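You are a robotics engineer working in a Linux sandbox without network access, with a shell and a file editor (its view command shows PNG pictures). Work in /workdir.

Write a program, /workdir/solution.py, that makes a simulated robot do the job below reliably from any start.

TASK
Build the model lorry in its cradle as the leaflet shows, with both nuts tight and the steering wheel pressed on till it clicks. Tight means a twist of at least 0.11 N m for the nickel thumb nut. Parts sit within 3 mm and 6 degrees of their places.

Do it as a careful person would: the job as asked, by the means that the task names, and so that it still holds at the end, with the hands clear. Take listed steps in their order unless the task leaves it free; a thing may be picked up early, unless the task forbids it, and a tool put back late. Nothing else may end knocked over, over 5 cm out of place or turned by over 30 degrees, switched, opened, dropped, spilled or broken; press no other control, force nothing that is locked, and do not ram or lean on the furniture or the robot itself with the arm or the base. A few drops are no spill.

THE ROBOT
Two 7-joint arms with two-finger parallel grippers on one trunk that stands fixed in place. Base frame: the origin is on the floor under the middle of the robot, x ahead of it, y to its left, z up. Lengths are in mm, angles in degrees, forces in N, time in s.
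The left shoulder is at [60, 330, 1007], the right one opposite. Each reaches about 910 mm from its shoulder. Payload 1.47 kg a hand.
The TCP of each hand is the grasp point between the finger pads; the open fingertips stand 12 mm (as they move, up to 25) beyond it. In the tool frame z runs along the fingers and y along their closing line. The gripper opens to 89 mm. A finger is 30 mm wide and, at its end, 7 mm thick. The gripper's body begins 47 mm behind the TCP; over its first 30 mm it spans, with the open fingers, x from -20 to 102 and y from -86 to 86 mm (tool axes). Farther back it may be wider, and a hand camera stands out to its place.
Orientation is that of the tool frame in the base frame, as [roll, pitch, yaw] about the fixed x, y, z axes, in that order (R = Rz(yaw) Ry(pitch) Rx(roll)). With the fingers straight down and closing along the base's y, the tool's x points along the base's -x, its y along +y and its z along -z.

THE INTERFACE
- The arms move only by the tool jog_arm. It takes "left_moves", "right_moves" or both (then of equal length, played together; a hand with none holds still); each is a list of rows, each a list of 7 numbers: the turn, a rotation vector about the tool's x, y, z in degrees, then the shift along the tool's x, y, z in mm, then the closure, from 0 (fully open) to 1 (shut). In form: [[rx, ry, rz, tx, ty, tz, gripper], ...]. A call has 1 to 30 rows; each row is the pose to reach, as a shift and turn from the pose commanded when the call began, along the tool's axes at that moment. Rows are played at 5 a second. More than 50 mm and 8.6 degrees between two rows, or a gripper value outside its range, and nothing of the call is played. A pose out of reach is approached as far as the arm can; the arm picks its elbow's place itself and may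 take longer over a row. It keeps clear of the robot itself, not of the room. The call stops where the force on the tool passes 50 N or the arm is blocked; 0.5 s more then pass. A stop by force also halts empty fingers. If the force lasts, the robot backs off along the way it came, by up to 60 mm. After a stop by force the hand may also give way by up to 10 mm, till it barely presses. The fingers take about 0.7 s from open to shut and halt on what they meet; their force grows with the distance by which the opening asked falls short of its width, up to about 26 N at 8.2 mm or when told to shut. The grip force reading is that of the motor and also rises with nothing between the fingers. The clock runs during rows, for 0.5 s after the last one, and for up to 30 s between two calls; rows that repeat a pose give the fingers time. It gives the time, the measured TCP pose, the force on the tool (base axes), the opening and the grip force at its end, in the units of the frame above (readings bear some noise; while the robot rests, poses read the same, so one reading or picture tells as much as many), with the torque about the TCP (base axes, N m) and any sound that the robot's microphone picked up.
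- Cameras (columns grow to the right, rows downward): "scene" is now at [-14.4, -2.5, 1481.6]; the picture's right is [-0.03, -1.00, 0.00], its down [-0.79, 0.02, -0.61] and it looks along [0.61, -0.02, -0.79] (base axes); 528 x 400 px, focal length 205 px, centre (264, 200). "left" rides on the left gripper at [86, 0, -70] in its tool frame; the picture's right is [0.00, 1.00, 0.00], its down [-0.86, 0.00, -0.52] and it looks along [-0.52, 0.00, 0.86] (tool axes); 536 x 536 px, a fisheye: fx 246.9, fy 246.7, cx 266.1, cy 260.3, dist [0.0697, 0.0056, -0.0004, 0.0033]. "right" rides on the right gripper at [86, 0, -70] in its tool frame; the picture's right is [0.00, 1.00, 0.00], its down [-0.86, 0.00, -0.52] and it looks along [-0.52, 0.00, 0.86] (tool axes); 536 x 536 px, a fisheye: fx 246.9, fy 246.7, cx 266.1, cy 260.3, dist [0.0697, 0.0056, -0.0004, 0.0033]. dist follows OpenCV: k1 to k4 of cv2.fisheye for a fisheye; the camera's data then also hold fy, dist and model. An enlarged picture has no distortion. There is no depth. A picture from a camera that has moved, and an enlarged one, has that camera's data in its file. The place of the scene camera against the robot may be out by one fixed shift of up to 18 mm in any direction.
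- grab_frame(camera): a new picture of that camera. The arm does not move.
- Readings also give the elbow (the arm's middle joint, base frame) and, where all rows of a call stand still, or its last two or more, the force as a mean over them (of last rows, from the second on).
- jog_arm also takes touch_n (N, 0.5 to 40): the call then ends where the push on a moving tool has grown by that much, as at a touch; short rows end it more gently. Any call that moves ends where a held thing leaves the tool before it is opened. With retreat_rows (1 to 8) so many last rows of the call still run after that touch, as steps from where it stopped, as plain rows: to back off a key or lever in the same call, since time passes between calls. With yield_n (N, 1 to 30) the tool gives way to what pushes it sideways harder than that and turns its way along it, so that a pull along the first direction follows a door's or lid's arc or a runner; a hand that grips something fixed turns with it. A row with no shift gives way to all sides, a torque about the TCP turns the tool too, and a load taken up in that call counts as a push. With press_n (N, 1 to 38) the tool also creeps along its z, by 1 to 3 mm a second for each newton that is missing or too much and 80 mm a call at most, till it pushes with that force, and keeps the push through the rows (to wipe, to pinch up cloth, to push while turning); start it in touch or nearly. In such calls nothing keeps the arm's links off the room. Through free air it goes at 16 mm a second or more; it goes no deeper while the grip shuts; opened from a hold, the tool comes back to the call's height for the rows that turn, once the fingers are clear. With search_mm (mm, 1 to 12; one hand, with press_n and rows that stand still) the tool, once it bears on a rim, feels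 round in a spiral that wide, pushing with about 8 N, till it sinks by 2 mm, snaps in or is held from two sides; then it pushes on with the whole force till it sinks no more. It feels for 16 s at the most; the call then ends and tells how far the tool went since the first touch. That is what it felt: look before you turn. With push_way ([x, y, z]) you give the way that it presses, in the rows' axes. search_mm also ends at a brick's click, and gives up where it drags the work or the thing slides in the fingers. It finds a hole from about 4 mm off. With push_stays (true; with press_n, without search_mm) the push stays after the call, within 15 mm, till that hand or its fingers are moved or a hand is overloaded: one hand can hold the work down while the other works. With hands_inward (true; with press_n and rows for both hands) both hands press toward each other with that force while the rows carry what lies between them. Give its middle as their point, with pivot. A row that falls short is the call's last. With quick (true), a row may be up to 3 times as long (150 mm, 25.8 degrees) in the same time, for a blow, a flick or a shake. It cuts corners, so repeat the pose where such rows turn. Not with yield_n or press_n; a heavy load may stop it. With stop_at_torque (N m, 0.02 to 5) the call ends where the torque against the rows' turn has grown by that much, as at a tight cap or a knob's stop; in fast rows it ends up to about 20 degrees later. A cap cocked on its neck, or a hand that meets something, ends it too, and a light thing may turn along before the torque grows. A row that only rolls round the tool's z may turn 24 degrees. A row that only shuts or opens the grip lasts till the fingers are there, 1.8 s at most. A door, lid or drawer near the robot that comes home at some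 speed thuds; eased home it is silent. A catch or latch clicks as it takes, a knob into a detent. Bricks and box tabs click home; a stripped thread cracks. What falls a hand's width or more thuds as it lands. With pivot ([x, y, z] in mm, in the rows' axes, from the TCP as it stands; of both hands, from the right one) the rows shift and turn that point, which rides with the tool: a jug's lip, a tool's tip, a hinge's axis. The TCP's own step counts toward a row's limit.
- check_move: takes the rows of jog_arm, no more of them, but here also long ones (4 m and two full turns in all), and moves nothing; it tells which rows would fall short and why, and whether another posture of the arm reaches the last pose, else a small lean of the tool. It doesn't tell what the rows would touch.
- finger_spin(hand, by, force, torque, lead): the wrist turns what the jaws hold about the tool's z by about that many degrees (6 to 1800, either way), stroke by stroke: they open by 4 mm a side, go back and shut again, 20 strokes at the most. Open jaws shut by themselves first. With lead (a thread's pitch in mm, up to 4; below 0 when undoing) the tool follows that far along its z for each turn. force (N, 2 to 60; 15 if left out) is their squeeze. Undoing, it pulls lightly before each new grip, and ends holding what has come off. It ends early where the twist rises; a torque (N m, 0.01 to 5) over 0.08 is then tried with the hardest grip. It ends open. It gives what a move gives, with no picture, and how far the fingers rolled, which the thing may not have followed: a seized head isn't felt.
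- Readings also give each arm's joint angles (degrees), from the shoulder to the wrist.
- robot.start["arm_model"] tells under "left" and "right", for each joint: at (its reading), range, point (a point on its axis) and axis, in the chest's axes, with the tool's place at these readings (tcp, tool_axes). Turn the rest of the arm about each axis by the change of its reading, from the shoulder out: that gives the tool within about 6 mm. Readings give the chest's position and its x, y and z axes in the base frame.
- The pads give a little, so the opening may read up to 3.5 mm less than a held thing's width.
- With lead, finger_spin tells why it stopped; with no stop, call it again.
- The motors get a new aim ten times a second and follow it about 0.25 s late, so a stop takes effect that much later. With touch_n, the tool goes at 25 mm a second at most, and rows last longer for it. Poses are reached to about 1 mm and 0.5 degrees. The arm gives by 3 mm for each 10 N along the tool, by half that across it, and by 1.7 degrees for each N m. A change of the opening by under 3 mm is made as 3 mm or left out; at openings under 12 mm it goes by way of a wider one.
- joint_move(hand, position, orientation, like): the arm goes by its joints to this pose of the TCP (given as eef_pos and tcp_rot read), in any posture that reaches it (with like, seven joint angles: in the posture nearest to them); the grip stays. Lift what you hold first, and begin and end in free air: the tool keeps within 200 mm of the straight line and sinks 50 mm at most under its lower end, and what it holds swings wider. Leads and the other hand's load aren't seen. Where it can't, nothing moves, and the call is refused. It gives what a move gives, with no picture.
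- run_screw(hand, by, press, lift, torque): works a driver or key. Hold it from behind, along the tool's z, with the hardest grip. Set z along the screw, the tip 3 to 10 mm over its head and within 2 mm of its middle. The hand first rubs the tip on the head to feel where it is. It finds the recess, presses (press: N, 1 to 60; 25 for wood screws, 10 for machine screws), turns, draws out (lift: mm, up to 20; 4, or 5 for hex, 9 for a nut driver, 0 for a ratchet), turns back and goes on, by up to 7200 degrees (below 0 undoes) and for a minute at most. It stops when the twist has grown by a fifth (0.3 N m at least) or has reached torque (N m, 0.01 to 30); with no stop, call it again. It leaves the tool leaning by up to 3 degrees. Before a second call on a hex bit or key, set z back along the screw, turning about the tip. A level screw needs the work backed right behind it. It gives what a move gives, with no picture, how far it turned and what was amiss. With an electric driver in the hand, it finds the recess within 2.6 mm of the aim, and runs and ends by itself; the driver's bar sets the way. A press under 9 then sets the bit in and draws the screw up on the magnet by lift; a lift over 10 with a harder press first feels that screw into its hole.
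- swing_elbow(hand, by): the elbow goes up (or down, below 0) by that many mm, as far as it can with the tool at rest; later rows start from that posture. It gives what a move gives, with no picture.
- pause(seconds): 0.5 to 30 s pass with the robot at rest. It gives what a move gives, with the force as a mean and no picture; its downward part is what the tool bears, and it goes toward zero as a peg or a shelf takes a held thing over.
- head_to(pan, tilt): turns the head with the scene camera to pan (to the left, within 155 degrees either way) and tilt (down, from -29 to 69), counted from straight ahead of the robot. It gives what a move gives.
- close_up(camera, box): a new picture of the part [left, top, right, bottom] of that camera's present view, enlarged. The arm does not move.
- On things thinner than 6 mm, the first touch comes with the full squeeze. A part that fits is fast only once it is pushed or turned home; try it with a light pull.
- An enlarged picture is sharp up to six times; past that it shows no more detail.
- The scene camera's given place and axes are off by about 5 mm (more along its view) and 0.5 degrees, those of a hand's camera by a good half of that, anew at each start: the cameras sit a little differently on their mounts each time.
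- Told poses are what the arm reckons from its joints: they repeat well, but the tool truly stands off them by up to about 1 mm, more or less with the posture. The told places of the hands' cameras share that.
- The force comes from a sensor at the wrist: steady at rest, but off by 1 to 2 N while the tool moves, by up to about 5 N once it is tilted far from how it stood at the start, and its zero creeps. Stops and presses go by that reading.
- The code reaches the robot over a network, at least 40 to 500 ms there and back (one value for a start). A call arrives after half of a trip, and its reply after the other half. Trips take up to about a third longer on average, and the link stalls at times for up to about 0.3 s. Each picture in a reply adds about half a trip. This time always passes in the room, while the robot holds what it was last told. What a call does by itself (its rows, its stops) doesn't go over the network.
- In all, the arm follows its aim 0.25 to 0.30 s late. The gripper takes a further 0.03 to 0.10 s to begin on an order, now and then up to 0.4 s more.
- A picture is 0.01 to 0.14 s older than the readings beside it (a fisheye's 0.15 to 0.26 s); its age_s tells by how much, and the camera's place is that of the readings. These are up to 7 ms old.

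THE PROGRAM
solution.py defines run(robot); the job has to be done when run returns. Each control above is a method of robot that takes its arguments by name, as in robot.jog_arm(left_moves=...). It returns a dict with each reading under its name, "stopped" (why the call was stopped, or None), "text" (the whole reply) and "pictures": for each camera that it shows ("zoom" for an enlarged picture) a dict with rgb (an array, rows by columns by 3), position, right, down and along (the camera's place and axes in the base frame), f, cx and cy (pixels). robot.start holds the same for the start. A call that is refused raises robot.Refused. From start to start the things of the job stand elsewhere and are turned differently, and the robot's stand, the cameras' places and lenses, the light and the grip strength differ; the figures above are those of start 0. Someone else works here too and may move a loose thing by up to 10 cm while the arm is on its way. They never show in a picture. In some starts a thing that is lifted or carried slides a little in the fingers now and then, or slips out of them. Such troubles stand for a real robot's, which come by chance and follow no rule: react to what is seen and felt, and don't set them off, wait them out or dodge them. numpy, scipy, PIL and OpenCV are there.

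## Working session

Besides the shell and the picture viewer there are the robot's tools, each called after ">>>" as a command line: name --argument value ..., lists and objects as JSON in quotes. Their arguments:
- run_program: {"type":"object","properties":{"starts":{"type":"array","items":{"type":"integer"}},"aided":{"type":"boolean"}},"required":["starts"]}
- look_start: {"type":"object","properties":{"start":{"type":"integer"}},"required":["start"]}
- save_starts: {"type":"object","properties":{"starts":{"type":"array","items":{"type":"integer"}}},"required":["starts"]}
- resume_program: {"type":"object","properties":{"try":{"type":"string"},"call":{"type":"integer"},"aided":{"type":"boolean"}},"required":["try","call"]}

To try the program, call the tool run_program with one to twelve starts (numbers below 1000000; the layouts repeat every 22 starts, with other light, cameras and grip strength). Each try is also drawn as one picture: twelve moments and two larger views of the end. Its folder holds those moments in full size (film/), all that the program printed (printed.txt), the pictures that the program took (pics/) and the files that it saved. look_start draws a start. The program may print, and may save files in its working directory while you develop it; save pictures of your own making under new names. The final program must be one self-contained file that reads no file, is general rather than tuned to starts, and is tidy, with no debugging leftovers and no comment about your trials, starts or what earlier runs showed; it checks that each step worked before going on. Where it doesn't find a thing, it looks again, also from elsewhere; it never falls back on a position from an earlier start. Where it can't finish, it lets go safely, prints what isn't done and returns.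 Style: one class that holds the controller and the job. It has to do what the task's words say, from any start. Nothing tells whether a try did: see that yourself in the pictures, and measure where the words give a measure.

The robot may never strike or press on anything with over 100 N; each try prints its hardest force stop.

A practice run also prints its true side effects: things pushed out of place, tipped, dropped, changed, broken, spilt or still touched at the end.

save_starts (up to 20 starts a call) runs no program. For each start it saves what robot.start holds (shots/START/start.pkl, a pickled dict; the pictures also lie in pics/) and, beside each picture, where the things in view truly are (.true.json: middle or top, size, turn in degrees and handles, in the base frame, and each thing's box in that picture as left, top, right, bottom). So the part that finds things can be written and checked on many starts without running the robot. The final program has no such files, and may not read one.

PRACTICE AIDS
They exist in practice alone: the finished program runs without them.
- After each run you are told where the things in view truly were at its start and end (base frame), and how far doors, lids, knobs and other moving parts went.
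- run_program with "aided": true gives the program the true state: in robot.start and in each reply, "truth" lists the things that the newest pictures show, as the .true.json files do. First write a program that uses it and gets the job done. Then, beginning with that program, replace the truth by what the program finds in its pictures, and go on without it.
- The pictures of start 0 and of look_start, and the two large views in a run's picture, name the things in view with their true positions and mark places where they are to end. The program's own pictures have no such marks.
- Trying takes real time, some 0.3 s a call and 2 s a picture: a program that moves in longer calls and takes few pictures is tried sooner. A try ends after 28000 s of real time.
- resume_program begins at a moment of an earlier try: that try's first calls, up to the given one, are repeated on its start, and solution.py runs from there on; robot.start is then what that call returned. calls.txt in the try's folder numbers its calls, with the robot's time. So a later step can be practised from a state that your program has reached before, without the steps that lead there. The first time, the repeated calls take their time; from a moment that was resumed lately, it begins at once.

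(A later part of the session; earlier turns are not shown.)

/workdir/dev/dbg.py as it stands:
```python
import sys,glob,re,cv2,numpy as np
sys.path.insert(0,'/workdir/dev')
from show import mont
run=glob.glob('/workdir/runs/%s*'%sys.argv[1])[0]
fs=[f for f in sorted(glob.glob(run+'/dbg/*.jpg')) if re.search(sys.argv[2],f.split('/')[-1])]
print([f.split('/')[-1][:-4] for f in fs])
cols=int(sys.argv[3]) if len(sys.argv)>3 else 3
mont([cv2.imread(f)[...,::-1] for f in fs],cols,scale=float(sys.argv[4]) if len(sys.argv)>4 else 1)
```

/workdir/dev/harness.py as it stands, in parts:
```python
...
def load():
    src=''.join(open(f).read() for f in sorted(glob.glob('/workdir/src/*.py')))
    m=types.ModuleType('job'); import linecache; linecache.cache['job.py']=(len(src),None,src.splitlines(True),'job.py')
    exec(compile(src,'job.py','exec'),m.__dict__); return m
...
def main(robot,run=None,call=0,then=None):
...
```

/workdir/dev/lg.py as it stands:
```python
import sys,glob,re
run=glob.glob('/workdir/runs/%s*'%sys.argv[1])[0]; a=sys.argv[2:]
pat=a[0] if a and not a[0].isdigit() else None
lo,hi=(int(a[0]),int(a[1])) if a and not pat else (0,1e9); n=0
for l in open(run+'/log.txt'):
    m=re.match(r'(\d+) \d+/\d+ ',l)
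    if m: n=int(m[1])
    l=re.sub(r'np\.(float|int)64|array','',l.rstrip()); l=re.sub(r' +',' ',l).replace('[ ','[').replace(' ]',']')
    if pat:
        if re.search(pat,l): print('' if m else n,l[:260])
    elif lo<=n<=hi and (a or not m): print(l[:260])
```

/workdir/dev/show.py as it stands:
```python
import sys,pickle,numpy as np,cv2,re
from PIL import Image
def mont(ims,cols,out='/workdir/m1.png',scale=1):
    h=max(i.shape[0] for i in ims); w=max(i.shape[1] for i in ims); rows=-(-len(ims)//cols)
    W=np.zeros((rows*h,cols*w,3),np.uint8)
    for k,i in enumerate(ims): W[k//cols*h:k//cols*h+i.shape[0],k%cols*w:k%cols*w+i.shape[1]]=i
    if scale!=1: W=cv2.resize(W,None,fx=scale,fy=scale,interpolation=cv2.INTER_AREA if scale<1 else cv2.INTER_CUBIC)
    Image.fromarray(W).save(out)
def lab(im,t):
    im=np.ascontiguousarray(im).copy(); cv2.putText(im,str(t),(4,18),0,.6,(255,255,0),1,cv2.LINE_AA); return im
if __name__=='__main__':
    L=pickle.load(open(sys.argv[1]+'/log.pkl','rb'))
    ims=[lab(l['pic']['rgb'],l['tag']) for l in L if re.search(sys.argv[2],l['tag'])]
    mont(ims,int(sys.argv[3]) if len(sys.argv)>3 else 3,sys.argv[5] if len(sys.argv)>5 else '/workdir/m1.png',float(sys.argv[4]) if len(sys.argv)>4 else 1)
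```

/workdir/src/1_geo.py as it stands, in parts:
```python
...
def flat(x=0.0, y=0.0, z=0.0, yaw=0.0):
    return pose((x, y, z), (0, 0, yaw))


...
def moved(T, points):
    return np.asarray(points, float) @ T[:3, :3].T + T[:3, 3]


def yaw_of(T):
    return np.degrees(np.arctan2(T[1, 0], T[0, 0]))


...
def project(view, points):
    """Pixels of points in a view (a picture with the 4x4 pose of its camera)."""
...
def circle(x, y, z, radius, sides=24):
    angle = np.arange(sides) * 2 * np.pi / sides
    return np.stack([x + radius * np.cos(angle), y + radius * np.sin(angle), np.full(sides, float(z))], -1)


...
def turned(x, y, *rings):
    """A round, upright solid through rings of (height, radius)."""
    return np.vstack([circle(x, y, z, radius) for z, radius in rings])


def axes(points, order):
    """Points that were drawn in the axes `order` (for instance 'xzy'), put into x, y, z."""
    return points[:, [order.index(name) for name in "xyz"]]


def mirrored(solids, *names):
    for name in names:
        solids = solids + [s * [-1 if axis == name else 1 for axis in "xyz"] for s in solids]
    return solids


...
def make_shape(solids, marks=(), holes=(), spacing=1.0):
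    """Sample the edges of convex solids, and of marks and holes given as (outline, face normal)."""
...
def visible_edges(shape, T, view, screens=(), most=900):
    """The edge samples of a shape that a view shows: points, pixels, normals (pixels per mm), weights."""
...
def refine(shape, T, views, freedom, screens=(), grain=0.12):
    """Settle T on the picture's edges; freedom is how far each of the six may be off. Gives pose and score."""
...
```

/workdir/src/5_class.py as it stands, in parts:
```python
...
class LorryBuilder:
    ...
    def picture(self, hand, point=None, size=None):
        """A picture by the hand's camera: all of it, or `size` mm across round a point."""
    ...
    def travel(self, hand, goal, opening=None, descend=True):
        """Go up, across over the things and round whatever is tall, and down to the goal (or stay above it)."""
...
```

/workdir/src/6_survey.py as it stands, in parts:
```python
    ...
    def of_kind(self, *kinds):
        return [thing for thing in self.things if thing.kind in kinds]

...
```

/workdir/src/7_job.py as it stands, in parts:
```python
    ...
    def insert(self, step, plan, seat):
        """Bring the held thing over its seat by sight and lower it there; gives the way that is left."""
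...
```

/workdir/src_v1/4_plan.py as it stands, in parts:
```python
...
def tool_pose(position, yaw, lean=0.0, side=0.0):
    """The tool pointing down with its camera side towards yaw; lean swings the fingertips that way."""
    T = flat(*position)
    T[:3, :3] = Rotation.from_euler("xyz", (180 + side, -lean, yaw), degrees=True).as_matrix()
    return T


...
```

>>> run_program --starts '[7,8,9,12]'

```text
start 7: the program ran to its end; ended at 974 s after 480 calls; force stops 0; side effects: none; picture: runs/020_start7/film.png
truly, at the start (base frame, mm): wheel set middle [353.0, 255.0, 759.0], turned 128.0 degrees; wheel set middle [306.0, 188.0, 759.0], turned -129.0 degrees; wheel set middle [491.0, 334.0, 759.0], turned -63.0 degrees; lorry chassis middle [518.0, 41.0, 767.0], turned -46.0 degrees; brass radiator middle [495.0, 127.0, 757.0], turned -135.0 degrees; teal bonnet middle [455.0, 189.0, 755.0], turned -41.0 degrees; red seat middle [395.0, 165.0, 753.0], turned -96.0 degrees; cream cab middle [623.0, 307.0, 769.0], turned -172.0 degrees; teal cab roof middle [769.0, 189.0, 747.0], turned -52.0 degrees; load bed middle [698.0, -134.0, 753.0], turned -8.0 degrees; side board middle [789.0, -1.0, 758.0], turned -44.0 degrees; side board middle [814.0, 25.0, 758.0], turned -44.0 degrees; end board middle [839.0, 51.0, 758.0], turned -44.0 degrees; end board middle [863.0, 77.0, 758.0], turned -44.0 degrees; steering wheel middle [528.0, 222.0, 744.0], turned -168.0 degrees; nickel thumb nut middle [529.0, -57.0, 745.0], turned 92.0 degrees
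truly, at the end (base frame, mm): wheel set middle [645.0, 106.0, 769.0], turned -45.0 degrees; wheel set middle [675.0, 76.0, 769.0], turned 135.0 degrees; wheel set middle [579.0, 174.0, 769.0], turned 135.0 degrees; lorry chassis middle [627.0, 125.0, 789.0], turned -45.0 degrees; brass radiator middle [495.0, 127.0, 757.0], turned -135.0 degrees; teal bonnet middle [455.0, 189.0, 755.0], turned -41.0 degrees; red seat middle [395.0, 165.0, 753.0], turned -96.0 degrees; cream cab middle [623.0, 307.0, 769.0], turned -172.0 degrees; teal cab roof middle [769.0, 189.0, 747.0], turned -52.0 degrees; load bed middle [661.0, 91.0, 798.0], turned -45.0 degrees; side board middle [789.0, -1.0, 758.0], turned -44.0 degrees; side board middle [814.0, 25.0, 758.0], turned -44.0 degrees; end board middle [839.0, 51.0, 758.0], turned -44.0 degrees; end board middle [863.0, 77.0, 758.0], turned -44.0 degrees; steering wheel middle [528.0, 222.0, 744.0], turned -168.0 degrees; nickel thumb nut middle [646.0, 116.0, 805.0], turned -173.0 degrees
Setback: the wheel set does not sit right.
Setback: the wheel set does not sit right.
Setback: the nut does not sit right.
Setback: the nut is not seen on its seat.
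Setback: the nut is not where it was.
Setback: a nut was not found.
Setback: a nut was not found.
Setback: a nut was not found.
Setback: a nut was not found.
Setback: a nut was not found.
Setback: a nut was not found.
Setback: a nut was not found.
Setback: a nut was not found.
EXC Setback('the nut could not be fitted')

start 8: the program ran to its end; ended at 878 s after 519 calls; force stops 0; side effects: none; picture: runs/020_start8/film.png
truly, at the start (base frame, mm): wheel set middle [326.0, 271.0, 759.0], turned -119.0 degrees; wheel set middle [771.0, 276.0, 759.0], turned 124.0 degrees; wheel set middle [601.0, 199.0, 759.0], turned 95.0 degrees; lorry chassis middle [330.0, -21.0, 767.0], turned -102.0 degrees; brass radiator middle [373.0, 144.0, 757.0], turned 4.0 degrees; teal bonnet middle [469.0, 209.0, 755.0], turned 16.0 degrees; red seat middle [602.0, 109.0, 753.0], turned -87.0 degrees; cream cab middle [620.0, -10.0, 769.0], turned 71.0 degrees; teal cab roof middle [479.0, 290.0, 747.0], turned 162.0 degrees; load bed middle [354.0, -246.0, 753.0], turned -164.0 degrees; side board middle [482.0, -187.0, 758.0], turned -91.0 degrees; side board middle [518.0, -188.0, 758.0], turned -91.0 degrees; end board middle [554.0, -189.0, 758.0], turned -91.0 degrees; end board middle [590.0, -190.0, 758.0], turned -91.0 degrees; steering wheel middle [312.0, 177.0, 744.0], turned 77.0 degrees; nickel thumb nut middle [482.0, -95.0, 745.0], turned 57.0 degrees
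truly, at the end (base frame, mm): wheel set middle [483.0, 114.0, 769.0], turned 90.0 degrees; wheel set middle [483.0, 18.0, 769.0], turned 90.0 degrees; wheel set middle [448.0, 52.0, 764.0], turned 102.0 degrees; lorry chassis middle [330.0, -21.0, 767.0], turned -102.0 degrees; brass radiator middle [373.0, 144.0, 757.0], turned 4.0 degrees; teal bonnet middle [469.0, 209.0, 755.0], turned 16.0 degrees; red seat middle [602.0, 109.0, 753.0], turned -87.0 degrees; cream cab middle [620.0, -10.0, 769.0], turned 71.0 degrees; teal cab roof middle [479.0, 290.0, 747.0], turned 162.0 degrees; load bed middle [354.0, -246.0, 753.0], turned -164.0 degrees; side board middle [482.0, -187.0, 758.0], turned -91.0 degrees; side board middle [518.0, -188.0, 758.0], turned -91.0 degrees; end board middle [554.0, -189.0, 758.0], turned -91.0 degrees; end board middle [590.0, -190.0, 758.0], turned -91.0 degrees; steering wheel middle [312.0, 177.0, 744.0], turned 77.0 degrees; nickel thumb nut middle [482.0, -95.0, 745.0], turned 57.0 degrees
Setback: the left arm was stopped on its way.
Setback: the wheel set does not sit right.
Setback: the fingers met something beside the wheel set.
Setback: the fingers met something beside the wheel set.
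Setback: a wheel set was not found.
Setback: a wheel set was not found.
Setback: a wheel set was not found.
Setback: a wheel set was not found.
Setback: a wheel set was not found.
Setback: a wheel set was not found.
Setback: a wheel set was not found.
Setback: a wheel set was not found.
EXC Setback('the wheel set could not be fitted')

start 9: the program ran to its end; ended at 718 s after 461 calls; force stops 0; side effects: none; picture: runs/020_start9/film.png
truly, at the start (base frame, mm): wheel set middle [329.0, -51.0, 759.0], turned -93.0 degrees; wheel set middle [264.0, -189.0, 759.0], turned 4.0 degrees; wheel set middle [529.0, -299.0, 759.0], turned -94.0 degrees; lorry chassis middle [307.0, -411.0, 767.0], turned 45.0 degrees; brass radiator middle [306.0, -251.0, 757.0], turned 96.0 degrees; teal bonnet middle [373.0, -152.0, 755.0], turned -87.0 degrees; red seat middle [508.0, -174.0, 753.0], turned 113.0 degrees; cream cab middle [584.0, -104.0, 769.0], turned 130.0 degrees; teal cab roof middle [517.0, -378.0, 747.0], turned 174.0 degrees; load bed middle [287.0, -608.0, 753.0], turned 53.0 degrees; side board middle [415.0, -573.0, 758.0], turned -90.0 degrees; side board middle [451.0, -573.0, 758.0], turned -90.0 degrees; end board middle [487.0, -573.0, 758.0], turned -90.0 degrees; end board middle [523.0, -573.0, 758.0], turned -90.0 degrees; steering wheel middle [548.0, -482.0, 744.0], turned -124.0 degrees; nickel thumb nut middle [573.0, -676.0, 745.0], turned 71.0 degrees
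truly, at the end (base frame, mm): wheel set middle [433.0, -381.0, 769.0], turned -90.0 degrees; wheel set middle [433.0, -287.0, 769.0], turned -90.0 degrees; wheel set middle [433.0, -424.0, 769.0], turned -90.0 degrees; lorry chassis middle [432.0, -355.0, 789.0], turned -90.0 degrees; brass radiator middle [306.0, -251.0, 757.0], turned 96.0 degrees; teal bonnet middle [373.0, -152.0, 755.0], turned -87.0 degrees; red seat middle [508.0, -174.0, 753.0], turned 113.0 degrees; cream cab middle [584.0, -104.0, 769.0], turned 130.0 degrees; teal cab roof middle [517.0, -378.0, 747.0], turned 174.0 degrees; load bed middle [432.0, -404.0, 798.0], turned 90.0 degrees; side board middle [415.0, -573.0, 758.0], turned -90.0 degrees; side board middle [451.0, -573.0, 758.0], turned -90.0 degrees; end board middle [487.0, -573.0, 758.0], turned -90.0 degrees; end board middle [523.0, -573.0, 758.0], turned -90.0 degrees; steering wheel middle [548.0, -482.0, 744.0], turned -124.0 degrees; nickel thumb nut middle [428.0, -417.0, 805.0], turned 11.0 degrees
Setback: the wheel set does not sit right.
Setback: the nut does not sit right.
Setback: the nut is not seen on its seat.
Setback: the nut is not seen on its seat.
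Setback: a nut was not found.
Setback: a nut was not found.
Setback: a nut was not found.
Setback: a nut was not found.
Setback: a nut was not found.
Setback: a nut was not found.
Setback: a nut was not found.
Setback: a nut was not found.
EXC Setback('the nut could not be fitted')

start 12: the program ran to its end; ended at 1017 s after 515 calls; force stops 0; side effects: none; picture: runs/020_start12/film.png
truly, at the start (base frame, mm): wheel set middle [360.0, 33.0, 759.0], turned -158.0 degrees; wheel set middle [495.0, 72.0, 759.0], turned -42.0 degrees; wheel set middle [433.0, 89.0, 759.0], turned -130.0 degrees; lorry chassis middle [486.0, -80.0, 767.0], turned -45.0 degrees; brass radiator middle [584.0, -79.0, 757.0], turned -67.0 degrees; teal bonnet middle [726.0, 56.0, 755.0], turned 63.0 degrees; red seat middle [606.0, 179.0, 753.0], turned 33.0 degrees; cream cab middle [578.0, 333.0, 769.0], turned 102.0 degrees; teal cab roof middle [542.0, 218.0, 747.0], turned -131.0 degrees; load bed middle [734.0, -256.0, 753.0], turned -71.0 degrees; side board middle [782.0, -149.0, 758.0], turned -47.0 degrees; side board middle [808.0, -124.0, 758.0], turned -47.0 degrees; end board middle [835.0, -99.0, 758.0], turned -47.0 degrees; end board middle [861.0, -75.0, 758.0], turned -47.0 degrees; steering wheel middle [676.0, 140.0, 744.0], turned -20.0 degrees; nickel thumb nut middle [641.0, -133.0, 745.0], turned 142.0 degrees
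truly, at the end (base frame, mm): wheel set middle [645.0, -34.0, 769.0], turned -45.0 degrees; wheel set middle [676.0, -64.0, 769.0], turned -45.0 degrees; wheel set middle [578.0, 32.0, 769.0], turned 135.0 degrees; lorry chassis middle [627.0, -15.0, 789.0], turned -45.0 degrees; brass radiator middle [584.0, -79.0, 757.0], turned -67.0 degrees; teal bonnet middle [726.0, 56.0, 755.0], turned 63.0 degrees; red seat middle [606.0, 179.0, 753.0], turned 33.0 degrees; cream cab middle [578.0, 333.0, 769.0], turned 102.0 degrees; teal cab roof middle [542.0, 218.0, 747.0], turned -131.0 degrees; load bed middle [660.0, -50.0, 798.0], turned -45.0 degrees; side board middle [782.0, -149.0, 758.0], turned -47.0 degrees; side board middle [808.0, -124.0, 758.0], turned -47.0 degrees; end board middle [835.0, -99.0, 758.0], turned -47.0 degrees; end board middle [861.0, -75.0, 758.0], turned -47.0 degrees; steering wheel middle [676.0, 140.0, 744.0], turned -20.0 degrees; nickel thumb nut middle [681.0, -61.0, 805.0], turned 159.0 degrees
Setback: the nut does not sit right.
Setback: the nut is not seen on its seat.
Setback: the nut is not where it was.
Setback: a nut was not found.
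Setback: a nut was not found.
Setback: a nut was not found.
Setback: a nut was not found.
Setback: a nut was not found.
Setback: a nut was not found.
Setback: a nut was not found.
Setback: a nut was not found.
EXC Setback('the nut could not be fitted')
```

```bash
cd /workdir && for s in 7 9; do echo == $s; python3 dev/lg.py 020_start$s 'placed|SETB|side|down|hand nut|twist' | head -32| cut -c1-170; done; python3 dev/dbg.py 020_start7 '(placed|refit|hand)_nut' 4 0.55
```

```text
== 7
84 down 0.5 [-0.45 -1.29 0.81]
86  placed wheel set [0.59 0.47 0.44 0.41] [-1.38 0.01 -0.56] [-3.53 -0.4 0.] 1.91 1.8
86 SETBACK the wheel set does not sit right
104 down 0.5 [0.52 0.68 0.81]
106  placed wheel set [0.61 0.61 0.5 0.39] [-0.57 -0.54 -2.62] [0.69 -0.14 -0.27] 0.98 -2.14
122 down 0.2 [0.54 1.02 0.46]
124  placed wheel set [0.64 0.63 0.49 0.48] [1.08 -0.9 -1.34] [2.67 0.36 0.1] 2.15 0.47
142 down 0.3 [0.07 -1.85 0.63]
144  placed wheel set [0.6 0.47 0.45 0.41] [-0.98 -0.07 -0.5] [-3.57 -0.28 -0.31] 1.54 1.86
144 SETBACK the wheel set does not sit right
164 down -2.1 [-1.29 -0.05 -1.79]
166  placed wheel set [0.56 0.57 0.41 0.36] [0.53 0.14 -2.07] [-1.05 0.19 -0.07] 0.77 -1.34
183 down -0.8 [-0.46 -0.14 -0.49]
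185  placed chassis [0.71 0.71 0.72 0.71] [0.25 -0.48 0.56] [0.08 0.5 0.56] 0.57 1.48
201 down 0.4 [0.19 -0.19 0.74]
203  placed load bed [0.68 0.68 0.68 0.68] [-0.52 -0.08 0.78] [-0.15 0.24 0.34] 0.45 1.08
213  hand nut [0.37 0.55] [-5.36 0.03 5.18] [0. -0.82 -0.]
216  hand nut [0.58 0.58] [-0.08 0.01 -0.01] [0. -0.01 -0.]
219 down 0.1 [-0.13 -0.17 5.66]
221  placed nut [0.42 0.13 0.08 0.13] [0.91 -3.61 -2.36] [0.32 0.15 0.01] 3.75 -2.3
221 SETBACK the nut does not sit right
232  hand nut [0.41 0.49] [-2.7 -0.12 2.53] [-0. -0.2 -0.]
235  hand nut [0.49 0.48] [0.02 -0.06 0.03] [-0. -0. -0.]
239 down 0.3 [0.37 -0. 5.9]
241  placed nut [0.28 0.08 0.11 0.08] [-1.45 -2.26 -1.43] [0.12 -0.17 0.01] 2.71 -1.39
241 SETBACK the nut is not seen on its seat
270 SETBACK the nut is not where it was
296 SETBACK a nut was not found
322 SETBACK a nut was not found
348 SETBACK a nut was not found
374 SETBACK a nut was not found
400 SETBACK a nut was not found
== 9
83 down 0.6 [-0.78 0.5 0.92]
85  placed wheel set [0.69 0.7 0.55 0.54] [0.44 0.06 -0.35] [-3.49 0.05 0.01] 1.3 1.91
85 SETBACK the wheel set does not sit right
102 down -0.6 [-0.89 -0.31 -0.3]
104  placed wheel set [0.68 0.57 0.52 0.46] [-0.32 0.12 -1.93] [-1.03 -0.11 -0.02] 0.58 -1.23
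122 down -0.3 [-0.51 0.02 0.02]
124  placed wheel set [0.67 0.67 0.51 0.44] [0.29 0.09 -1.73] [-1.08 0.08 0.08] 0.54 -1.01
144 down -0.9 [-0.34 -0.32 -0.58]
146  placed wheel set [0.66 0.67 0.52 0.43] [-0.57 0.14 -1.89] [-1.02 -0.23 -0.06] 0.8 -1.17
164 side (0, -1) 5.9
169 side (1, 0) 5.5
170 down 0.5 [0.03 0.17 0.78]
172  placed chassis [0.82 0.82 0.82 0.82] [0.17 0.21 -0.54] [0.16 0.3 0.16] 0.4 0.04
188 down -0.0 [0.36 -0.12 0.27]
190  placed load bed [0.69 0.69 0.5 0.49] [-0.85 -0.17 0.79] [0.04 0.06 0.04] 0.85 0.86
200  hand nut [0.47 0.62] [-3.87 0. 3.88] [-0. -1.83 -0.]
203  hand nut [0.67 0.67] [-0.01 0.02 0.01] [0. 0.02 -0.]
207 down -0.1 [0.3 -0.58 5.51]
209  placed nut [0.36 0.16 0.17 0.18] [-0.37 -2.69 -1.79] [0.26 -0.24 -0.01] 2.74 -1.73
209 SETBACK the nut does not sit right
220  hand nut [0.4 0.41] [-1.25 -0.19 -0.13] [-0. -0.03 -0.]
223  hand nut [0.44 0.42] [0.03 -0. -0.08] [-0. -0.02 0.]
226 down -0.3 [0.11 -0.03 5.33]
228  placed nut [0.3 0.13 0.34 0.14] [-3.76 1.8 0.89] [-0.13 -0.15 0.02] 4.18 0.92
228 SETBACK the nut is not seen on its seat
260  hand nut [0.65 0.7] [-3.6 0. 2.77] [0. -1.47 -0.]
263  hand nut [0.6 0.72] [0.48 0.13 -0.74] [-0. -2.28 -0.]
265  hand nut [0.41 0.6] [-1.85 -0.05 -1.52] [0. -21.44 0.]
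267  hand nut [0.55 0.6] [-3.42 -0.03 -0.94] [-0. -18.32 -0.]
272 side (1, 0) 1.8
275 side (1, 1) 1.8
278 side (0, 1) 1.8
['207_refit_nut', '214_hand_nut', '217_hand_nut', '222_placed_nut', '226_refit_nut', '233_hand_nut', '236_hand_nut', '242_placed_nut', '271_refit_nut']
```

View /workdir/m1.png

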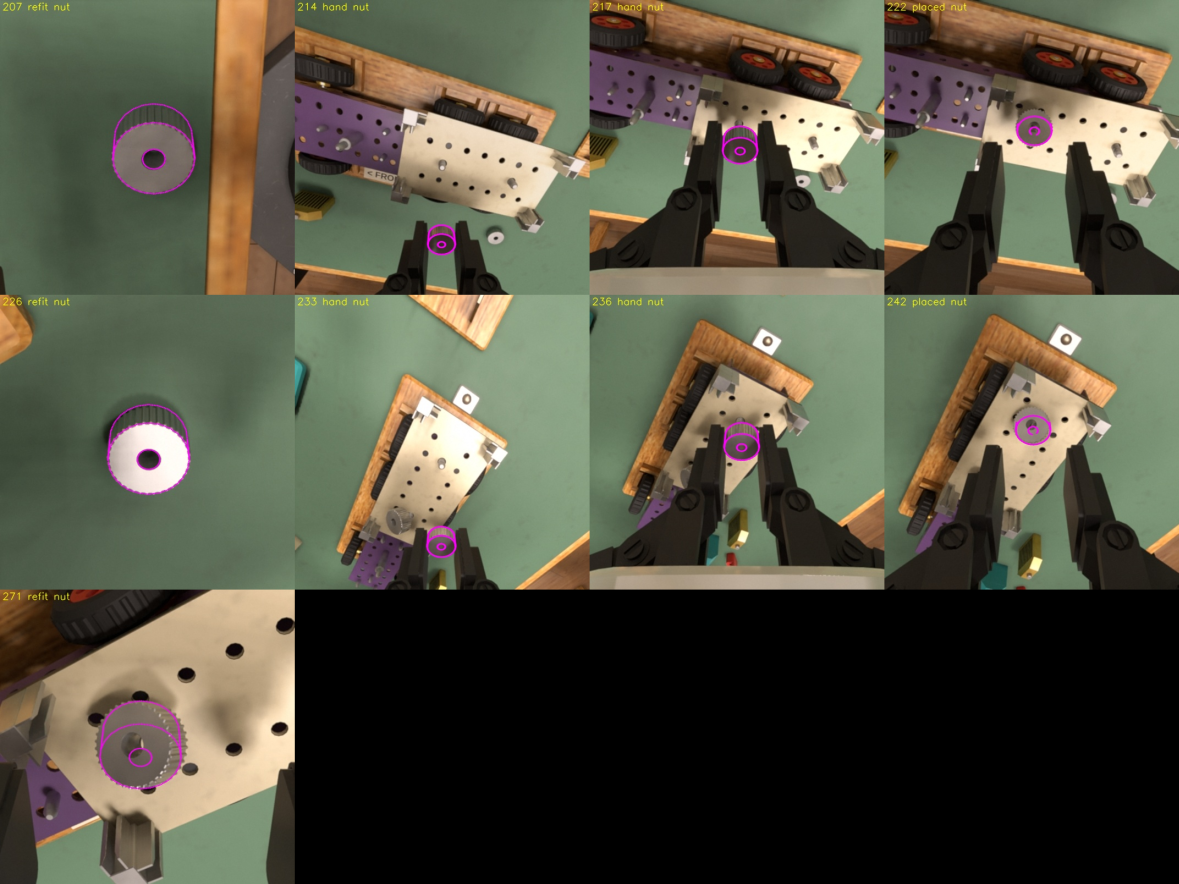

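```bash
cd /workdir && python3 dev/lg.py 020_start8 | grep -v "^found\| cal\|^plan\|^step" | head -64 | cut -c1-130;  python3 dev/lg.py 020_start8 'jog.*(stopped|left the|heard|out of)' | grep -v touch_n | cut -c1-250
```

```text
cradle [481.04 45.03 740.77] 90.22873975253506 0.4440328625531958
cal left [-1.38 0.53 -1.05 -0.17 0.17 0.15 482.39 45.34 89.93] 740.546722380534 rms [0.1 0.08 0.22]
cal right [-0.75 -0.18 -3.92 0.2 -0.15 -0.24 482.07 45.96 90.] 739.9634135695768 rms [0.1 0.07 0.49]
holder ways [[(1.52), (0.97), (1.21), (0.85)], [(2.15), (1.93), (2.91), (2.73)]]
 refit wheel set [0.52] [-1.3 0.01 -1.21] 0.04
grasp [-0.09 0.27 -0.12] [-0.2 0. 0.19] 4.0
 hand wheel set [0.37 0.51] [-2.07 0.08 2.71] [0. 0.13 -0.]
 lorry 0.6 [-0.42 0.45 -0.17] [-0.04 0.02 0.1]
error [46.29 0.31] [0.58 0.21 0.08]
 hand wheel set [0.49 0.5] [0.05 0.06 -0.05] [0. 0.08 -0.01]
 lorry 0.52 [0.07 0.05 -0.74] [-0.03 0.08 0.04]
error [0.51 1.23] [0.11 0.29 0.12]
hover [0.21 -0.47] [-0. -0.19 0.16]
down 0.5 [-0.81 1.37 0.82]
 lorry 0.56 [-0.36 0.06 -0.27] [-0.02 0.03 -0.06]
 placed wheel set [0.58 0.59 0.4 0.42] [0.8 -0.05 -1.77] [-0.87 0.27 0.01] 0.92 -1.13
 refit wheel set [0.57] [-0.43 -0.21 -1.23] -0.31
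grasp [-0.09 -0.08 0.35] [0.1 -0.1 -0.22] 4.0
 hand wheel set [0.46 0.52] [-1.66 0.25 4.84] [0. 2.46 0.01]
 lorry 0.62 [0.13 -0.84 0.85] [-0.02 0.03 -0.15]
error [49.97 -0.68] [-0.01 2.51 -0.27]
SETBACK the left arm was stopped on its way
 refit wheel set [0.57] [-0.68 -1.65 -1.35] -0.07
grasp [-0.04 -0.25 0.2] [0.2 -0.07 -0.11] 3.6
 hand wheel set [0.37 0.5] [1.05 0.15 0.37] [0. 7.8 0.01]
 lorry 0.65 [-0.03 -0.59 -0.29] [-0.01 0.05 0.03]
error [49. 5.99] [1.02 8.33 -0.11]
 hand wheel set [0.5 0.54] [-1.54 0.16 0.01] [0. -0.04 0.]
 lorry 0.51 [0.02 -0.02 -0.27] [0.05 0.12 0.02]
error [1.11 -0.78] [-0.34 -0.44 -0.06]
 hand wheel set [0.51 0.54] [-0.02 0.17 0.04] [0. -0.07 -0.01]
 lorry 0.45 [0.04 0.49 0.38] [-0.01 0.09 0.]
error [1.31 -1.21] [-0.23 -0.48 -0.5]
 hand wheel set [0.55 0.57] [-0.03 0.11 0.06] [-0. -0.05 -0.01]
 lorry 0.45 [0. 0.16 0.2] [-0.05 0.04 -0.02]
error [0.43 -2.63] [0.23 -0.04 -0.]
hover [0.53 0.27] [0.19 -0.05 0.08]
down 0.4 [-1.23 -1.37 0.7]
 lorry 0.54 [0.44 0.12 -0.02] [-0.02 0.01 0.05]
 placed wheel set [0.69 0.59 0.57 0.49] [-1.37 0.89 -0.53] [-2.77 -0.36 -0.21] 2.34 1.34
SETBACK the wheel set does not sit right
 refit wheel set [0.59] [-0.38 0.19 -1.21] -0.06
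SETBACK the fingers met something beside the wheel set
 refit wheel set [0.61] [-0.51 0.76 -0.71] -0.02
SETBACK the fingers met something beside the wheel set
 refit wheel set [0.59] [-0.32 -0.75 -0.24] 0.21
grasp [-0.01 0.11 -0.48] [-0.13 -0.34 -0.08] 3.6
 hand wheel set [0.42 0.51] [2.02 0.1 -0.83] [0. 0.93 0.]
 lorry 0.64 [-0.17 0.11 -0.03] [-0.02 0.04 0.01]
error [43.77 -0.32] [0.1 0.91 0.15]
 hand wheel set [0.52 0.54] [-0.03 0.31 0.07] [0. -0.07 0.]
 lorry 0.45 [0.01 -0.04 -0.1] [-0.04 0.07 0.]
error [-0.68 -0.95] [0.09 -0.03 0.22]
hover [0.42 0.35] [-0. -0.04 -0.21]
down 0.6 [-0.52 -0.85 0.88]
 lorry 0.54 [-0.29 -1.1 0.29] [-0.03 0.02 0.04]
 placed wheel set [0.63 0.63 0.48 0.43] [-1.13 0.04 -1.97] [-1.04 -0.33 0.15] 1.3 -1.21
SETBACK a wheel set was not found
SETBACK a wheel set was not found
SETBACK a wheel set was not found
SETBACK a wheel set was not found
SETBACK a wheel set was not found
SETBACK a wheel set was not found
SETBACK a wheel set was not found
 105 133/212 jog_a l 2 [436.2, 19.4, 817.0] [-180.0, -0.1, 0.1] w 0.0 F [-0.5, -0.6, -0.2] [62, 17, -23, 124, 10, 41, 32] stopped in row 2 (left hand): the held thing left the tool; the comman
```

```bash
cd /workdir && python3 dev/lg.py 020_start8 98 112 | cut -c1-200; python3 dev/dbg.py 020_start8 '(hand|placed)_wheel' 5 0.5
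```

```text
98 129/202 jog_a l 3 [601.0, 197.6, 811.9] [179.9, -0.1, 4.6] w 18.7 F [0.2, -0.3, -0.1] [38, 30, -27, 106, 18, 47, 6]
99 129/204 jog_a l 2 {'touch_n': 3} [601.0, 198.0, 782.6] [179.9, -0.1, 4.6] w 18.7 F [0.1, -0.2, 0.2] [37, 34, -26, 107, 20, 44, 5]
100 129/205 jog_a l 4 {'touch_n': 3} [601.0, 197.9, 776.8] [180.0, -0.1, 4.6] w 18.7 F [0.2, -0.2, 0.0] [37, 34, -25, 107, 21, 43, 5]
101 130/206 jog_a l 2 [601.0, 197.9, 776.9] [179.9, -0.1, 4.6] w 4.0 F [0.3, -0.1, 0.1] [37, 34, -25, 107, 21, 43, 5]
grasp [-0.09 -0.08 0.35] [0.1 -0.1 -0.22] 4.0
102 130/207 jog_a l 3 [601.1, 198.2, 821.8] [180.0, -0.1, 4.6] w 4.0 F [0.2, -0.1, -0.5] [38, 29, -27, 106, 17, 48, 7]
103 131/210 jog_a l 10 [435.6, 19.1, 806.4] [-180.0, -0.1, 0.1] w 4.0 F [-0.2, 0.0, -0.4] [62, 18, -23, 124, 11, 39, 32]
 hand wheel set [0.46 0.52] [-1.66 0.25 4.84] [0. 2.46 0.01]
 lorry 0.62 [0.13 -0.84 0.85] [-0.02 0.03 -0.15]
error [49.97 -0.68] [-0.01 2.51 -0.27]
105 133/212 jog_a l 2 [436.2, 19.4, 817.0] [-180.0, -0.1, 0.1] w 0.0 F [-0.5, -0.6, -0.2] [62, 17, -23, 124, 10, 41, 32] stopped in row 2 (left hand): the held thing left the tool; the comman
SETBACK the left arm was stopped on its way
106 133/213 jog_a l 2 [436.8, 19.6, 856.8] [-180.0, -0.1, 0.2] w 0.0 F [0.0, -0.7, 0.0] [62, 13, -24, 122, 7, 47, 35]
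107 133/214 jog_a l 2 [436.7, 19.5, 856.7] [-180.0, -0.1, 0.1] w 0.0 F [0.2, -0.7, 0.1] [62, 13, -24, 122, 7, 47, 35]
108 134/216 jog_a l 10 [384.3, 60.7, 1040.3] [-180.0, -15.1, -39.6] w 0.0 F [0.2, -0.1, 0.0] [66, -25, -23, 132, -13, 57, 10]
110 135/218 jog_a l 2 [384.3, 60.7, 1040.3] [-180.0, -15.1, -39.6] w 0.0 F [0.3, 0.0, -0.1] [66, -25, -23, 132, -13, 57, 10]
111 136/219 jog_a l 5 [353.1, 72.6, 1040.1] [-179.8, -15.2, -41.1] w 0.0 F [0.4, 0.0, 0.1] [65, -31, -20, 137, -14, 59, 12]
['080_hand_wheel_set', '083_hand_wheel_set', '092_placed_wheel_set', '104_hand_wheel_set', '145_hand_wheel_set', '148_hand_wheel_set', '150_hand_wheel_set', '152_hand_wheel_set', '161_placed_wheel_set', '271_hand_wheel_set', '274_hand_wheel_set', '279_placed_wheel_set']
```

View /workdir/m1.png

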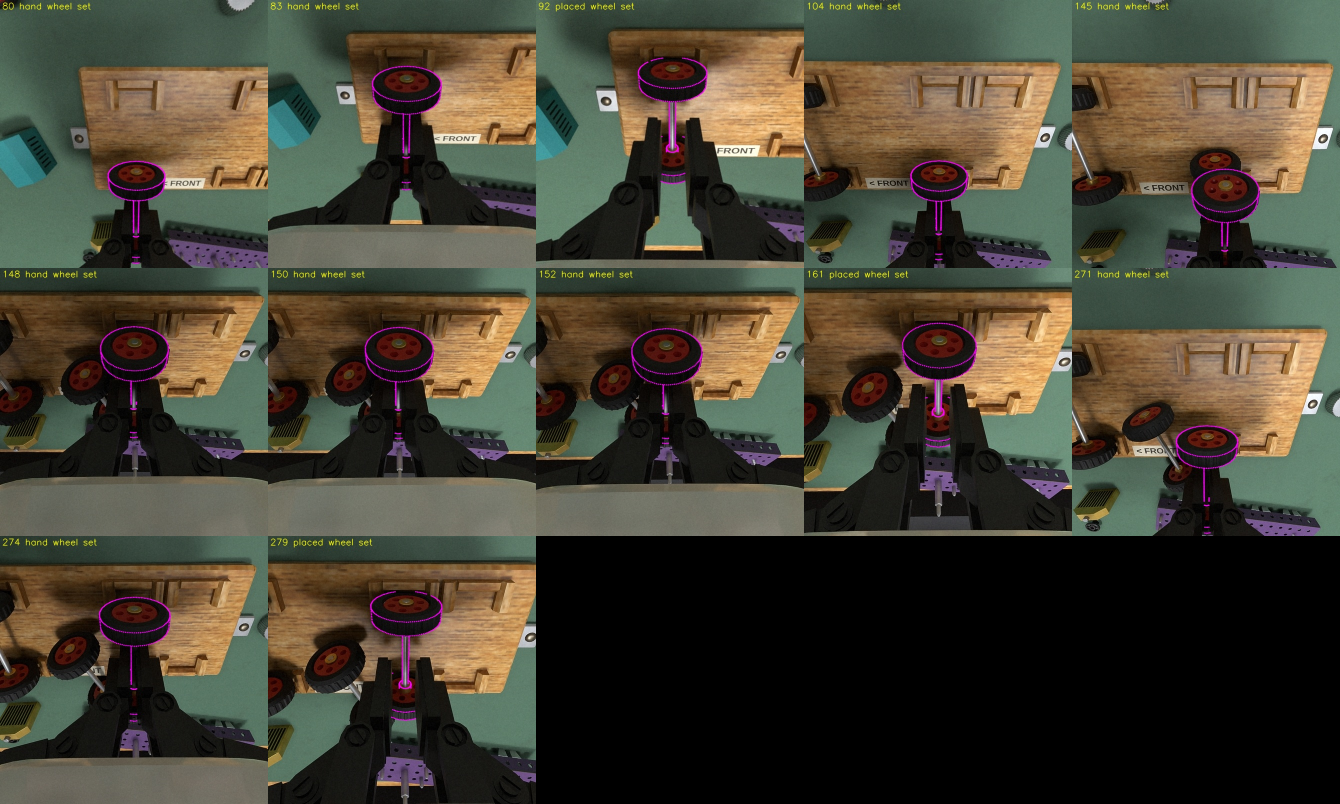

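```bash
cd /workdir
python3 - <<'E'
import pickle,glob,cv2,numpy as np,sys
sys.path.insert(0,'dev')
ims=[]
for f,box in (('020_start9/dbg/105_placed_wheel_set',None),):
    pass
fs=sorted(glob.glob('runs/020_start9/dbg/*refit_wheel*.pkl'))[:1]+sorted(glob.glob('runs/020_start12/dbg/*placed_wheel*.pkl'))[:1]+sorted(glob.glob('runs/020_start12/dbg/*refit_nut*.pkl'))[:1]
import harness; J=harness.load()
for f in fs:
    v,(T,)=pickle.load(open(f,'rb')); k=J.NUT if 'nut' in f else J.WHEEL_SET
    px=J.project(v,J.moved(T,k.shape.corners)); c=(px.min(0)+px.max(0))/2; h=np.ptp(px,axis=0).max()/2+10; s=250/h
    M=np.array([[s,0,250-c[0]*s],[0,s,250-c[1]*s]]); im=cv2.warpAffine((255*(v.rgb/255)**.6).astype(np.uint8),M,(500,500),flags=cv2.INTER_CUBIC)
    for u in J.visible_edges(k.shape,T,v,(),250).pixels: cv2.circle(im,tuple(np.round((M[:,:2]@u+M[:,2])*8).astype(int)),5,(255,0,255),-1,cv2.LINE_AA,3)
    ims.append(im)
cv2.imwrite('m1.png',np.hstack(ims)[...,::-1])
E
```

```text
(no output)
```

View /workdir/m1.png

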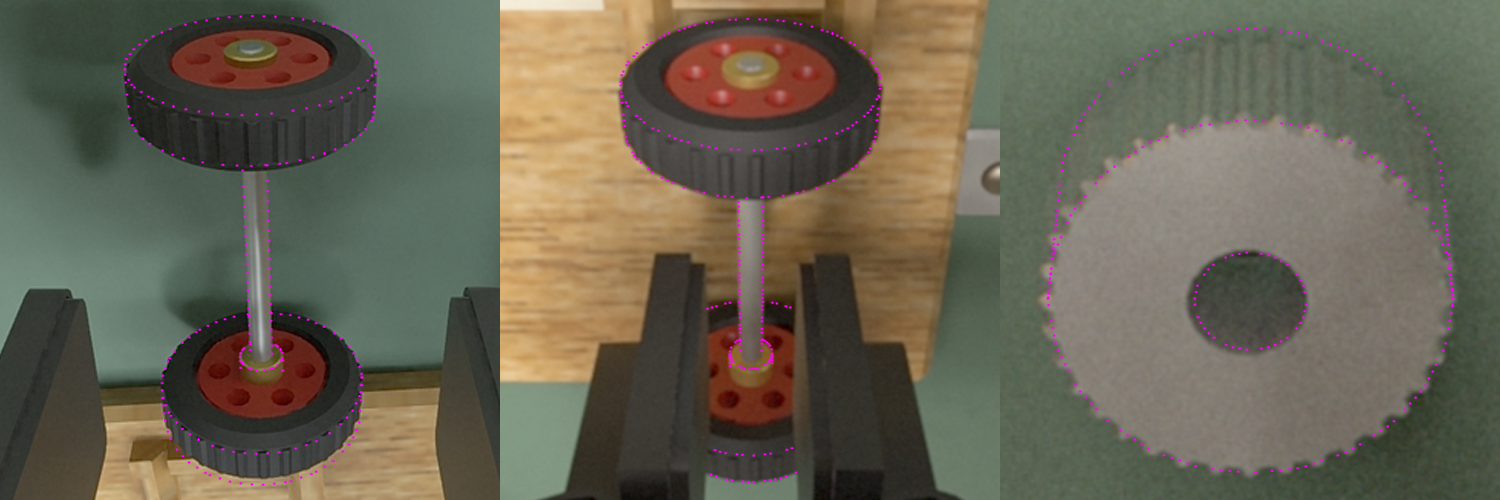

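```bash
cd /workdir && python3 -c "
import json,glob
seen=set()
for f in glob.glob('shots/[0-3]/**/*.true.json',recursive=True):
    d=json.load(open(f))
    for t in (d if isinstance(d,list) else d.get('things',[])):
        n=t.get('name') or t.get('what')
        if n not in seen: seen.add(n); print({k:v for k,v in t.items() if k!='box'})
" | cut -c1-170
cat > dev/dims2.py <<'E'
import pickle,glob,cv2,numpy as np,sys
sys.path.insert(0,'dev'); import harness; J=harness.load(); from types import SimpleNamespace as NS
globals().update({k:v for k,v in vars(J).items() if not k.startswith('__')})
def wheel(p):
    w=[turned(0,0,(p['y0'],p['rs']),(p['y0']+p['c'],p['R']),(p['y3']-p['c'],p['R']),(p['y3'],p['rs'])),turned(0,0,(p['yc'],p['rc']),(p['y0'],p['rc'])),turned(0,0,(p['y3'],p['rb']),(p['yb'],p['rb']))]
    sol=[*mirrored(w,'z'),turned(0,0,(-p['yc'],2),(p['yc'],2))]
    marks=[(axes(circle(0,0,s*y,p['rh']),'xzy')+19*UP,s*n*LEFT) for s in(-1,1) for y,n in((p['y3'],1),(p['y0'],-1))]
    return make_shape([axes(s,'xzy')+19*UP for s in sol],marks=marks)
def nut(p):
    return make_shape([turned(0,0,(0,p['r0']),(p['h'],p['r']))],holes=[(circle(0,0,p['h'],p['rh'],16),UP)],spacing=.5)
which=sys.argv[1]
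if which=='wheel': make=wheel; P=dict(y0=27.4,y3=37.2,c=1.6,rs=15.5,R=18.7,yc=23.2,rc=3.8,rb=3.8,yb=38.5,rh=12); fs=sorted(glob.glob('runs/020_start[79]/dbg/*refit_wheel*.pkl'))[:6]+sorted(glob.glob('runs/020_start12/dbg/*placed_wheel*.pkl')+glob.glob('runs/020_start12/dbg/*refit_wheel*.pkl')); fr=(1,1,.15,.05,0,.5)
else: make=nut; P=dict(r=9.5,r0=9.6,h=10,rh=2.85); fs=[f for s in (7,9,12) for f in sorted(glob.glob('runs/020_start%d/dbg/*refit_nut*.pkl'%s))[:1]]+sorted(glob.glob('runs/020_start7/dbg/226*.pkl')); fr=(1,1,.05,0,0,0)
data=[pickle.load(open(f,'rb')) for f in fs]; poses=[]
for f,(v,(T,)) in zip(fs,data):
    z=750.3 if 'placed' in f else 740.
    poses.append(flat(*T[:2,3],z,yaw_of(T)))
def score(P,upd=False):
    sh=make(P); out=[]
    for i,(v,_) in enumerate(data):
        T=poses[i]
        if upd: T,_=refine(sh,T,[v],fr,grain=.25)
        T,s=refine(sh,T,[v],fr,grain=.1); out.append(s)
        if upd: poses[i]=T
    return np.mean(out)
for step in (.6,.3,.15):
    best=score(P,True)
    for k in P:
        for d in (step,-step):
            ok=False
            while (s:=score({**P,k:P[k]+d}))>best: best=s; P[k]+=d; ok=True
            if ok: break
    print(round(best,3),{k:round(v,2) for k,v in P.items()},np.round([T[2,3] for T in poses],1),flush=True)
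E
(timeout 550 python3 dev/dims2.py wheel > /tmp/w.txt &  timeout 550 python3 dev/dims2.py nut; wait; cat /tmp/w.txt)
```

```text
{'name': 'wheel set', 'centre': [365.0, -68.0, 759.0], 'size': [38.0, 74.0, 38.0], 'yaw': -89.0, 'tilt': 0, 'foot_top_z': [740.0, 778.0]}
{'name': 'lorry chassis', 'centre': [388.0, -400.0, 767.0], 'size': [202.0, 44.0, 54.0], 'yaw': -80.0, 'tilt': 0, 'foot_top_z': [740.0, 794.0]}
{'name': 'brass radiator', 'centre': [635.0, -195.0, 757.0], 'size': [10.0, 36.0, 35.0], 'yaw': -57.0, 'tilt': 0, 'foot_top_z': [740.0, 775.0]}
{'name': 'teal bonnet', 'centre': [546.0, -153.0, 755.0], 'size': [38.0, 32.0, 31.0], 'yaw': -109.0, 'tilt': 0, 'foot_top_z': [740.0, 771.0]}
{'name': 'red seat', 'centre': [641.0, -97.0, 753.0], 'size': [12.0, 32.0, 27.0], 'yaw': -169.0, 'tilt': 0, 'foot_top_z': [740.0, 767.0]}
{'name': 'cream cab', 'centre': [700.0, -121.0, 769.0], 'size': [40.0, 48.0, 58.0], 'yaw': 29.0, 'tilt': 0, 'foot_top_z': [740.0, 798.0]}
{'name': 'teal cab roof', 'centre': [564.0, -51.0, 747.0], 'size': [44.0, 52.0, 14.0], 'yaw': -64.0, 'tilt': 0, 'foot_top_z': [740.0, 754.0]}
{'name': 'load bed', 'centre': [394.0, -647.0, 753.0], 'size': [110.0, 58.0, 26.0], 'yaw': -60.0, 'tilt': 0, 'foot_top_z': [740.0, 766.0]}
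{'name': 'side board', 'centre': [488.0, -646.0, 758.0], 'size': [94.0, 2.0, 28.0], 'yaw': -85.0, 'tilt': 0, 'foot_top_z': [744.0, 772.0]}
{'name': 'end board', 'centre': [560.0, -640.0, 758.0], 'size': [42.0, 2.0, 28.0], 'yaw': -85.0, 'tilt': 0, 'foot_top_z': [744.0, 772.0]}
{'name': 'steering wheel', 'centre': [502.0, -78.0, 744.0], 'size': [19.0, 19.0, 9.0], 'yaw': 3.0, 'tilt': 0, 'foot_top_z': [740.0, 749.0]}
{'name': 'nickel thumb nut', 'centre': [457.0, -316.0, 745.0], 'size': [20.0, 20.0, 10.0], 'yaw': -17.0, 'tilt': 0, 'foot_top_z': [740.0, 750.0]}
0.478 {'r': 9.5, 'r0': 9.0, 'h': 10.6, 'rh': 2.85} [740. 740. 740. 740.]
0.482 {'r': 9.5, 'r0': 8.7, 'h': 11.2, 'rh': 2.85} [740. 740. 740. 740.]
0.483 {'r': 9.5, 'r0': 8.4, 'h': 11.35, 'rh': 2.85} [740. 740. 740. 740.]
0.368 {'y0': 28.0, 'y3': 36.6, 'c': 0.4, 'rs': 14.9, 'R': 18.7, 'yc': 23.2, 'rc': 3.8, 'rb': 3.8, 'yb': 37.9, 'rh': 12} [739.9 739.9 739.9 740.1 740.  739.9 739.9 750.3 739.9 750.3 739.9 750.3]
0.426 {'y0': 27.1, 'y3': 36.3, 'c': 0.4, 'rs': 15.2, 'R': 18.7, 'yc': 23.2, 'rc': 4.1, 'rb': 3.2, 'yb': 37.9, 'rh': 12.3} [739.9 739.9 739.9 740.  740.  739.9 739.9 750.3 739.9 750.3 739.9 750.3]
0.46 {'y0': 26.95, 'y3': 36.15, 'c': 0.25, 'rs': 15.05, 'R': 17.95, 'yc': 23.2, 'rc': 4.1, 'rb': 2.9, 'yb': 37.75, 'rh': 12.45} [739.9 739.8 739.9 740.  740.1 739.7 739.8 750.3 739.8 750.2 739.7 750.2]
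```

```bash
cd /workdir && cat > solution.py <<'E'
import sys; sys.path.insert(0,'/workdir/dev')
import harness, numpy as np, cv2, pickle
def then(J,b,x):
    out=[]
    th=b.of_kind(J.WHEEL_SET)[0]; C=th.pose; hand='left'
    for yaw,back,h,lean in ((J.yaw_of(C)+180,86,45,0),(J.yaw_of(C)+180-90,10,50,-10),(J.yaw_of(C)+180-45,30,50,0),(J.yaw_of(C)+180+60,60,50,0)):
        p=J.moved(C,(0,0,19)); b.travel(hand,J.tool_pose(p+h*J.UP-back*J.flat(yaw=yaw)[:3,0],yaw,lean),89); out.append(('w',b.picture(hand,p,100),C))
    th=b.of_kind(J.NUT)[0]; C=th.pose
    for yaw,back,h,lean in ((0,80,45,0),(-90,-20,35,-15),(90,20,35,0),(-150,0,35,0)):
        p=J.moved(C,(0,0,5)); b.travel(hand,J.tool_pose(p+h*J.UP-back*J.flat(yaw=yaw)[:3,0],yaw,lean),89); out.append(('n',b.picture(hand,p,50),C))
    pickle.dump(out,open('/workdir/dev/close.pkl','wb'))
def run(robot): harness.main(robot,'020_start7',65,then)
E
ls runs/020_start7/state* | head -2
```

```text
runs/020_start7/state_065.pkl
runs/020_start7/state_082.pkl
```

>>> resume_program --try "020_start7" --call 65

```text
start 7: the program ran to its end; ended at 183 s after 20 calls; force stops 0; side effects: none; picture: runs/021_start7/film.png
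truly, at the start (base frame, mm): wheel set middle [353.0, 255.0, 759.0], turned 128.0 degrees; wheel set middle [306.0, 188.0, 759.0], turned -129.0 degrees; wheel set middle [491.0, 334.0, 759.0], turned -63.0 degrees; lorry chassis middle [518.0, 41.0, 767.0], turned -46.0 degrees; brass radiator middle [495.0, 127.0, 757.0], turned -135.0 degrees; teal bonnet middle [455.0, 189.0, 755.0], turned -41.0 degrees; red seat middle [395.0, 165.0, 753.0], turned -96.0 degrees; cream cab middle [623.0, 307.0, 769.0], turned -172.0 degrees; teal cab roof middle [769.0, 189.0, 747.0], turned -52.0 degrees; load bed middle [698.0, -134.0, 753.0], turned -8.0 degrees; side board middle [789.0, -1.0, 758.0], turned -44.0 degrees; side board middle [814.0, 25.0, 758.0], turned -44.0 degrees; end board middle [839.0, 51.0, 758.0], turned -44.0 degrees; end board middle [863.0, 77.0, 758.0], turned -44.0 degrees; steering wheel middle [528.0, 222.0, 744.0], turned -168.0 degrees; nickel thumb nut middle [529.0, -57.0, 745.0], turned 92.0 degrees
truly, at the end (base frame, mm): wheel set middle [353.0, 255.0, 759.0], turned 128.0 degrees; wheel set middle [306.0, 188.0, 759.0], turned -129.0 degrees; wheel set middle [491.0, 334.0, 759.0], turned -63.0 degrees; lorry chassis middle [518.0, 41.0, 767.0], turned -46.0 degrees; brass radiator middle [495.0, 127.0, 757.0], turned -135.0 degrees; teal bonnet middle [455.0, 189.0, 755.0], turned -41.0 degrees; red seat middle [395.0, 165.0, 753.0], turned -96.0 degrees; cream cab middle [623.0, 307.0, 769.0], turned -172.0 degrees; teal cab roof middle [769.0, 189.0, 747.0], turned -52.0 degrees; load bed middle [698.0, -134.0, 753.0], turned -8.0 degrees; side board middle [789.0, -1.0, 758.0], turned -44.0 degrees; side board middle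 [814.0, 25.0, 758.0], turned -44.0 degrees; end board middle [839.0, 51.0, 758.0], turned -44.0 degrees; end board middle [863.0, 77.0, 758.0], turned -44.0 degrees; steering wheel middle [528.0, 222.0, 744.0], turned -168.0 degrees; nickel thumb nut middle [529.0, -57.0, 745.0], turned 92.0 degrees
EXC Setback('the left arm was stopped on its way')
```

```bash
cd /workdir && python3 dev/lg.py 021_start7 0 999 | grep -v "^ *File\|^  " | tail -8 | cut -c1-330
```

```text
Traceback (most recent call last):
job.Setback: the left arm was stopped on its way
```

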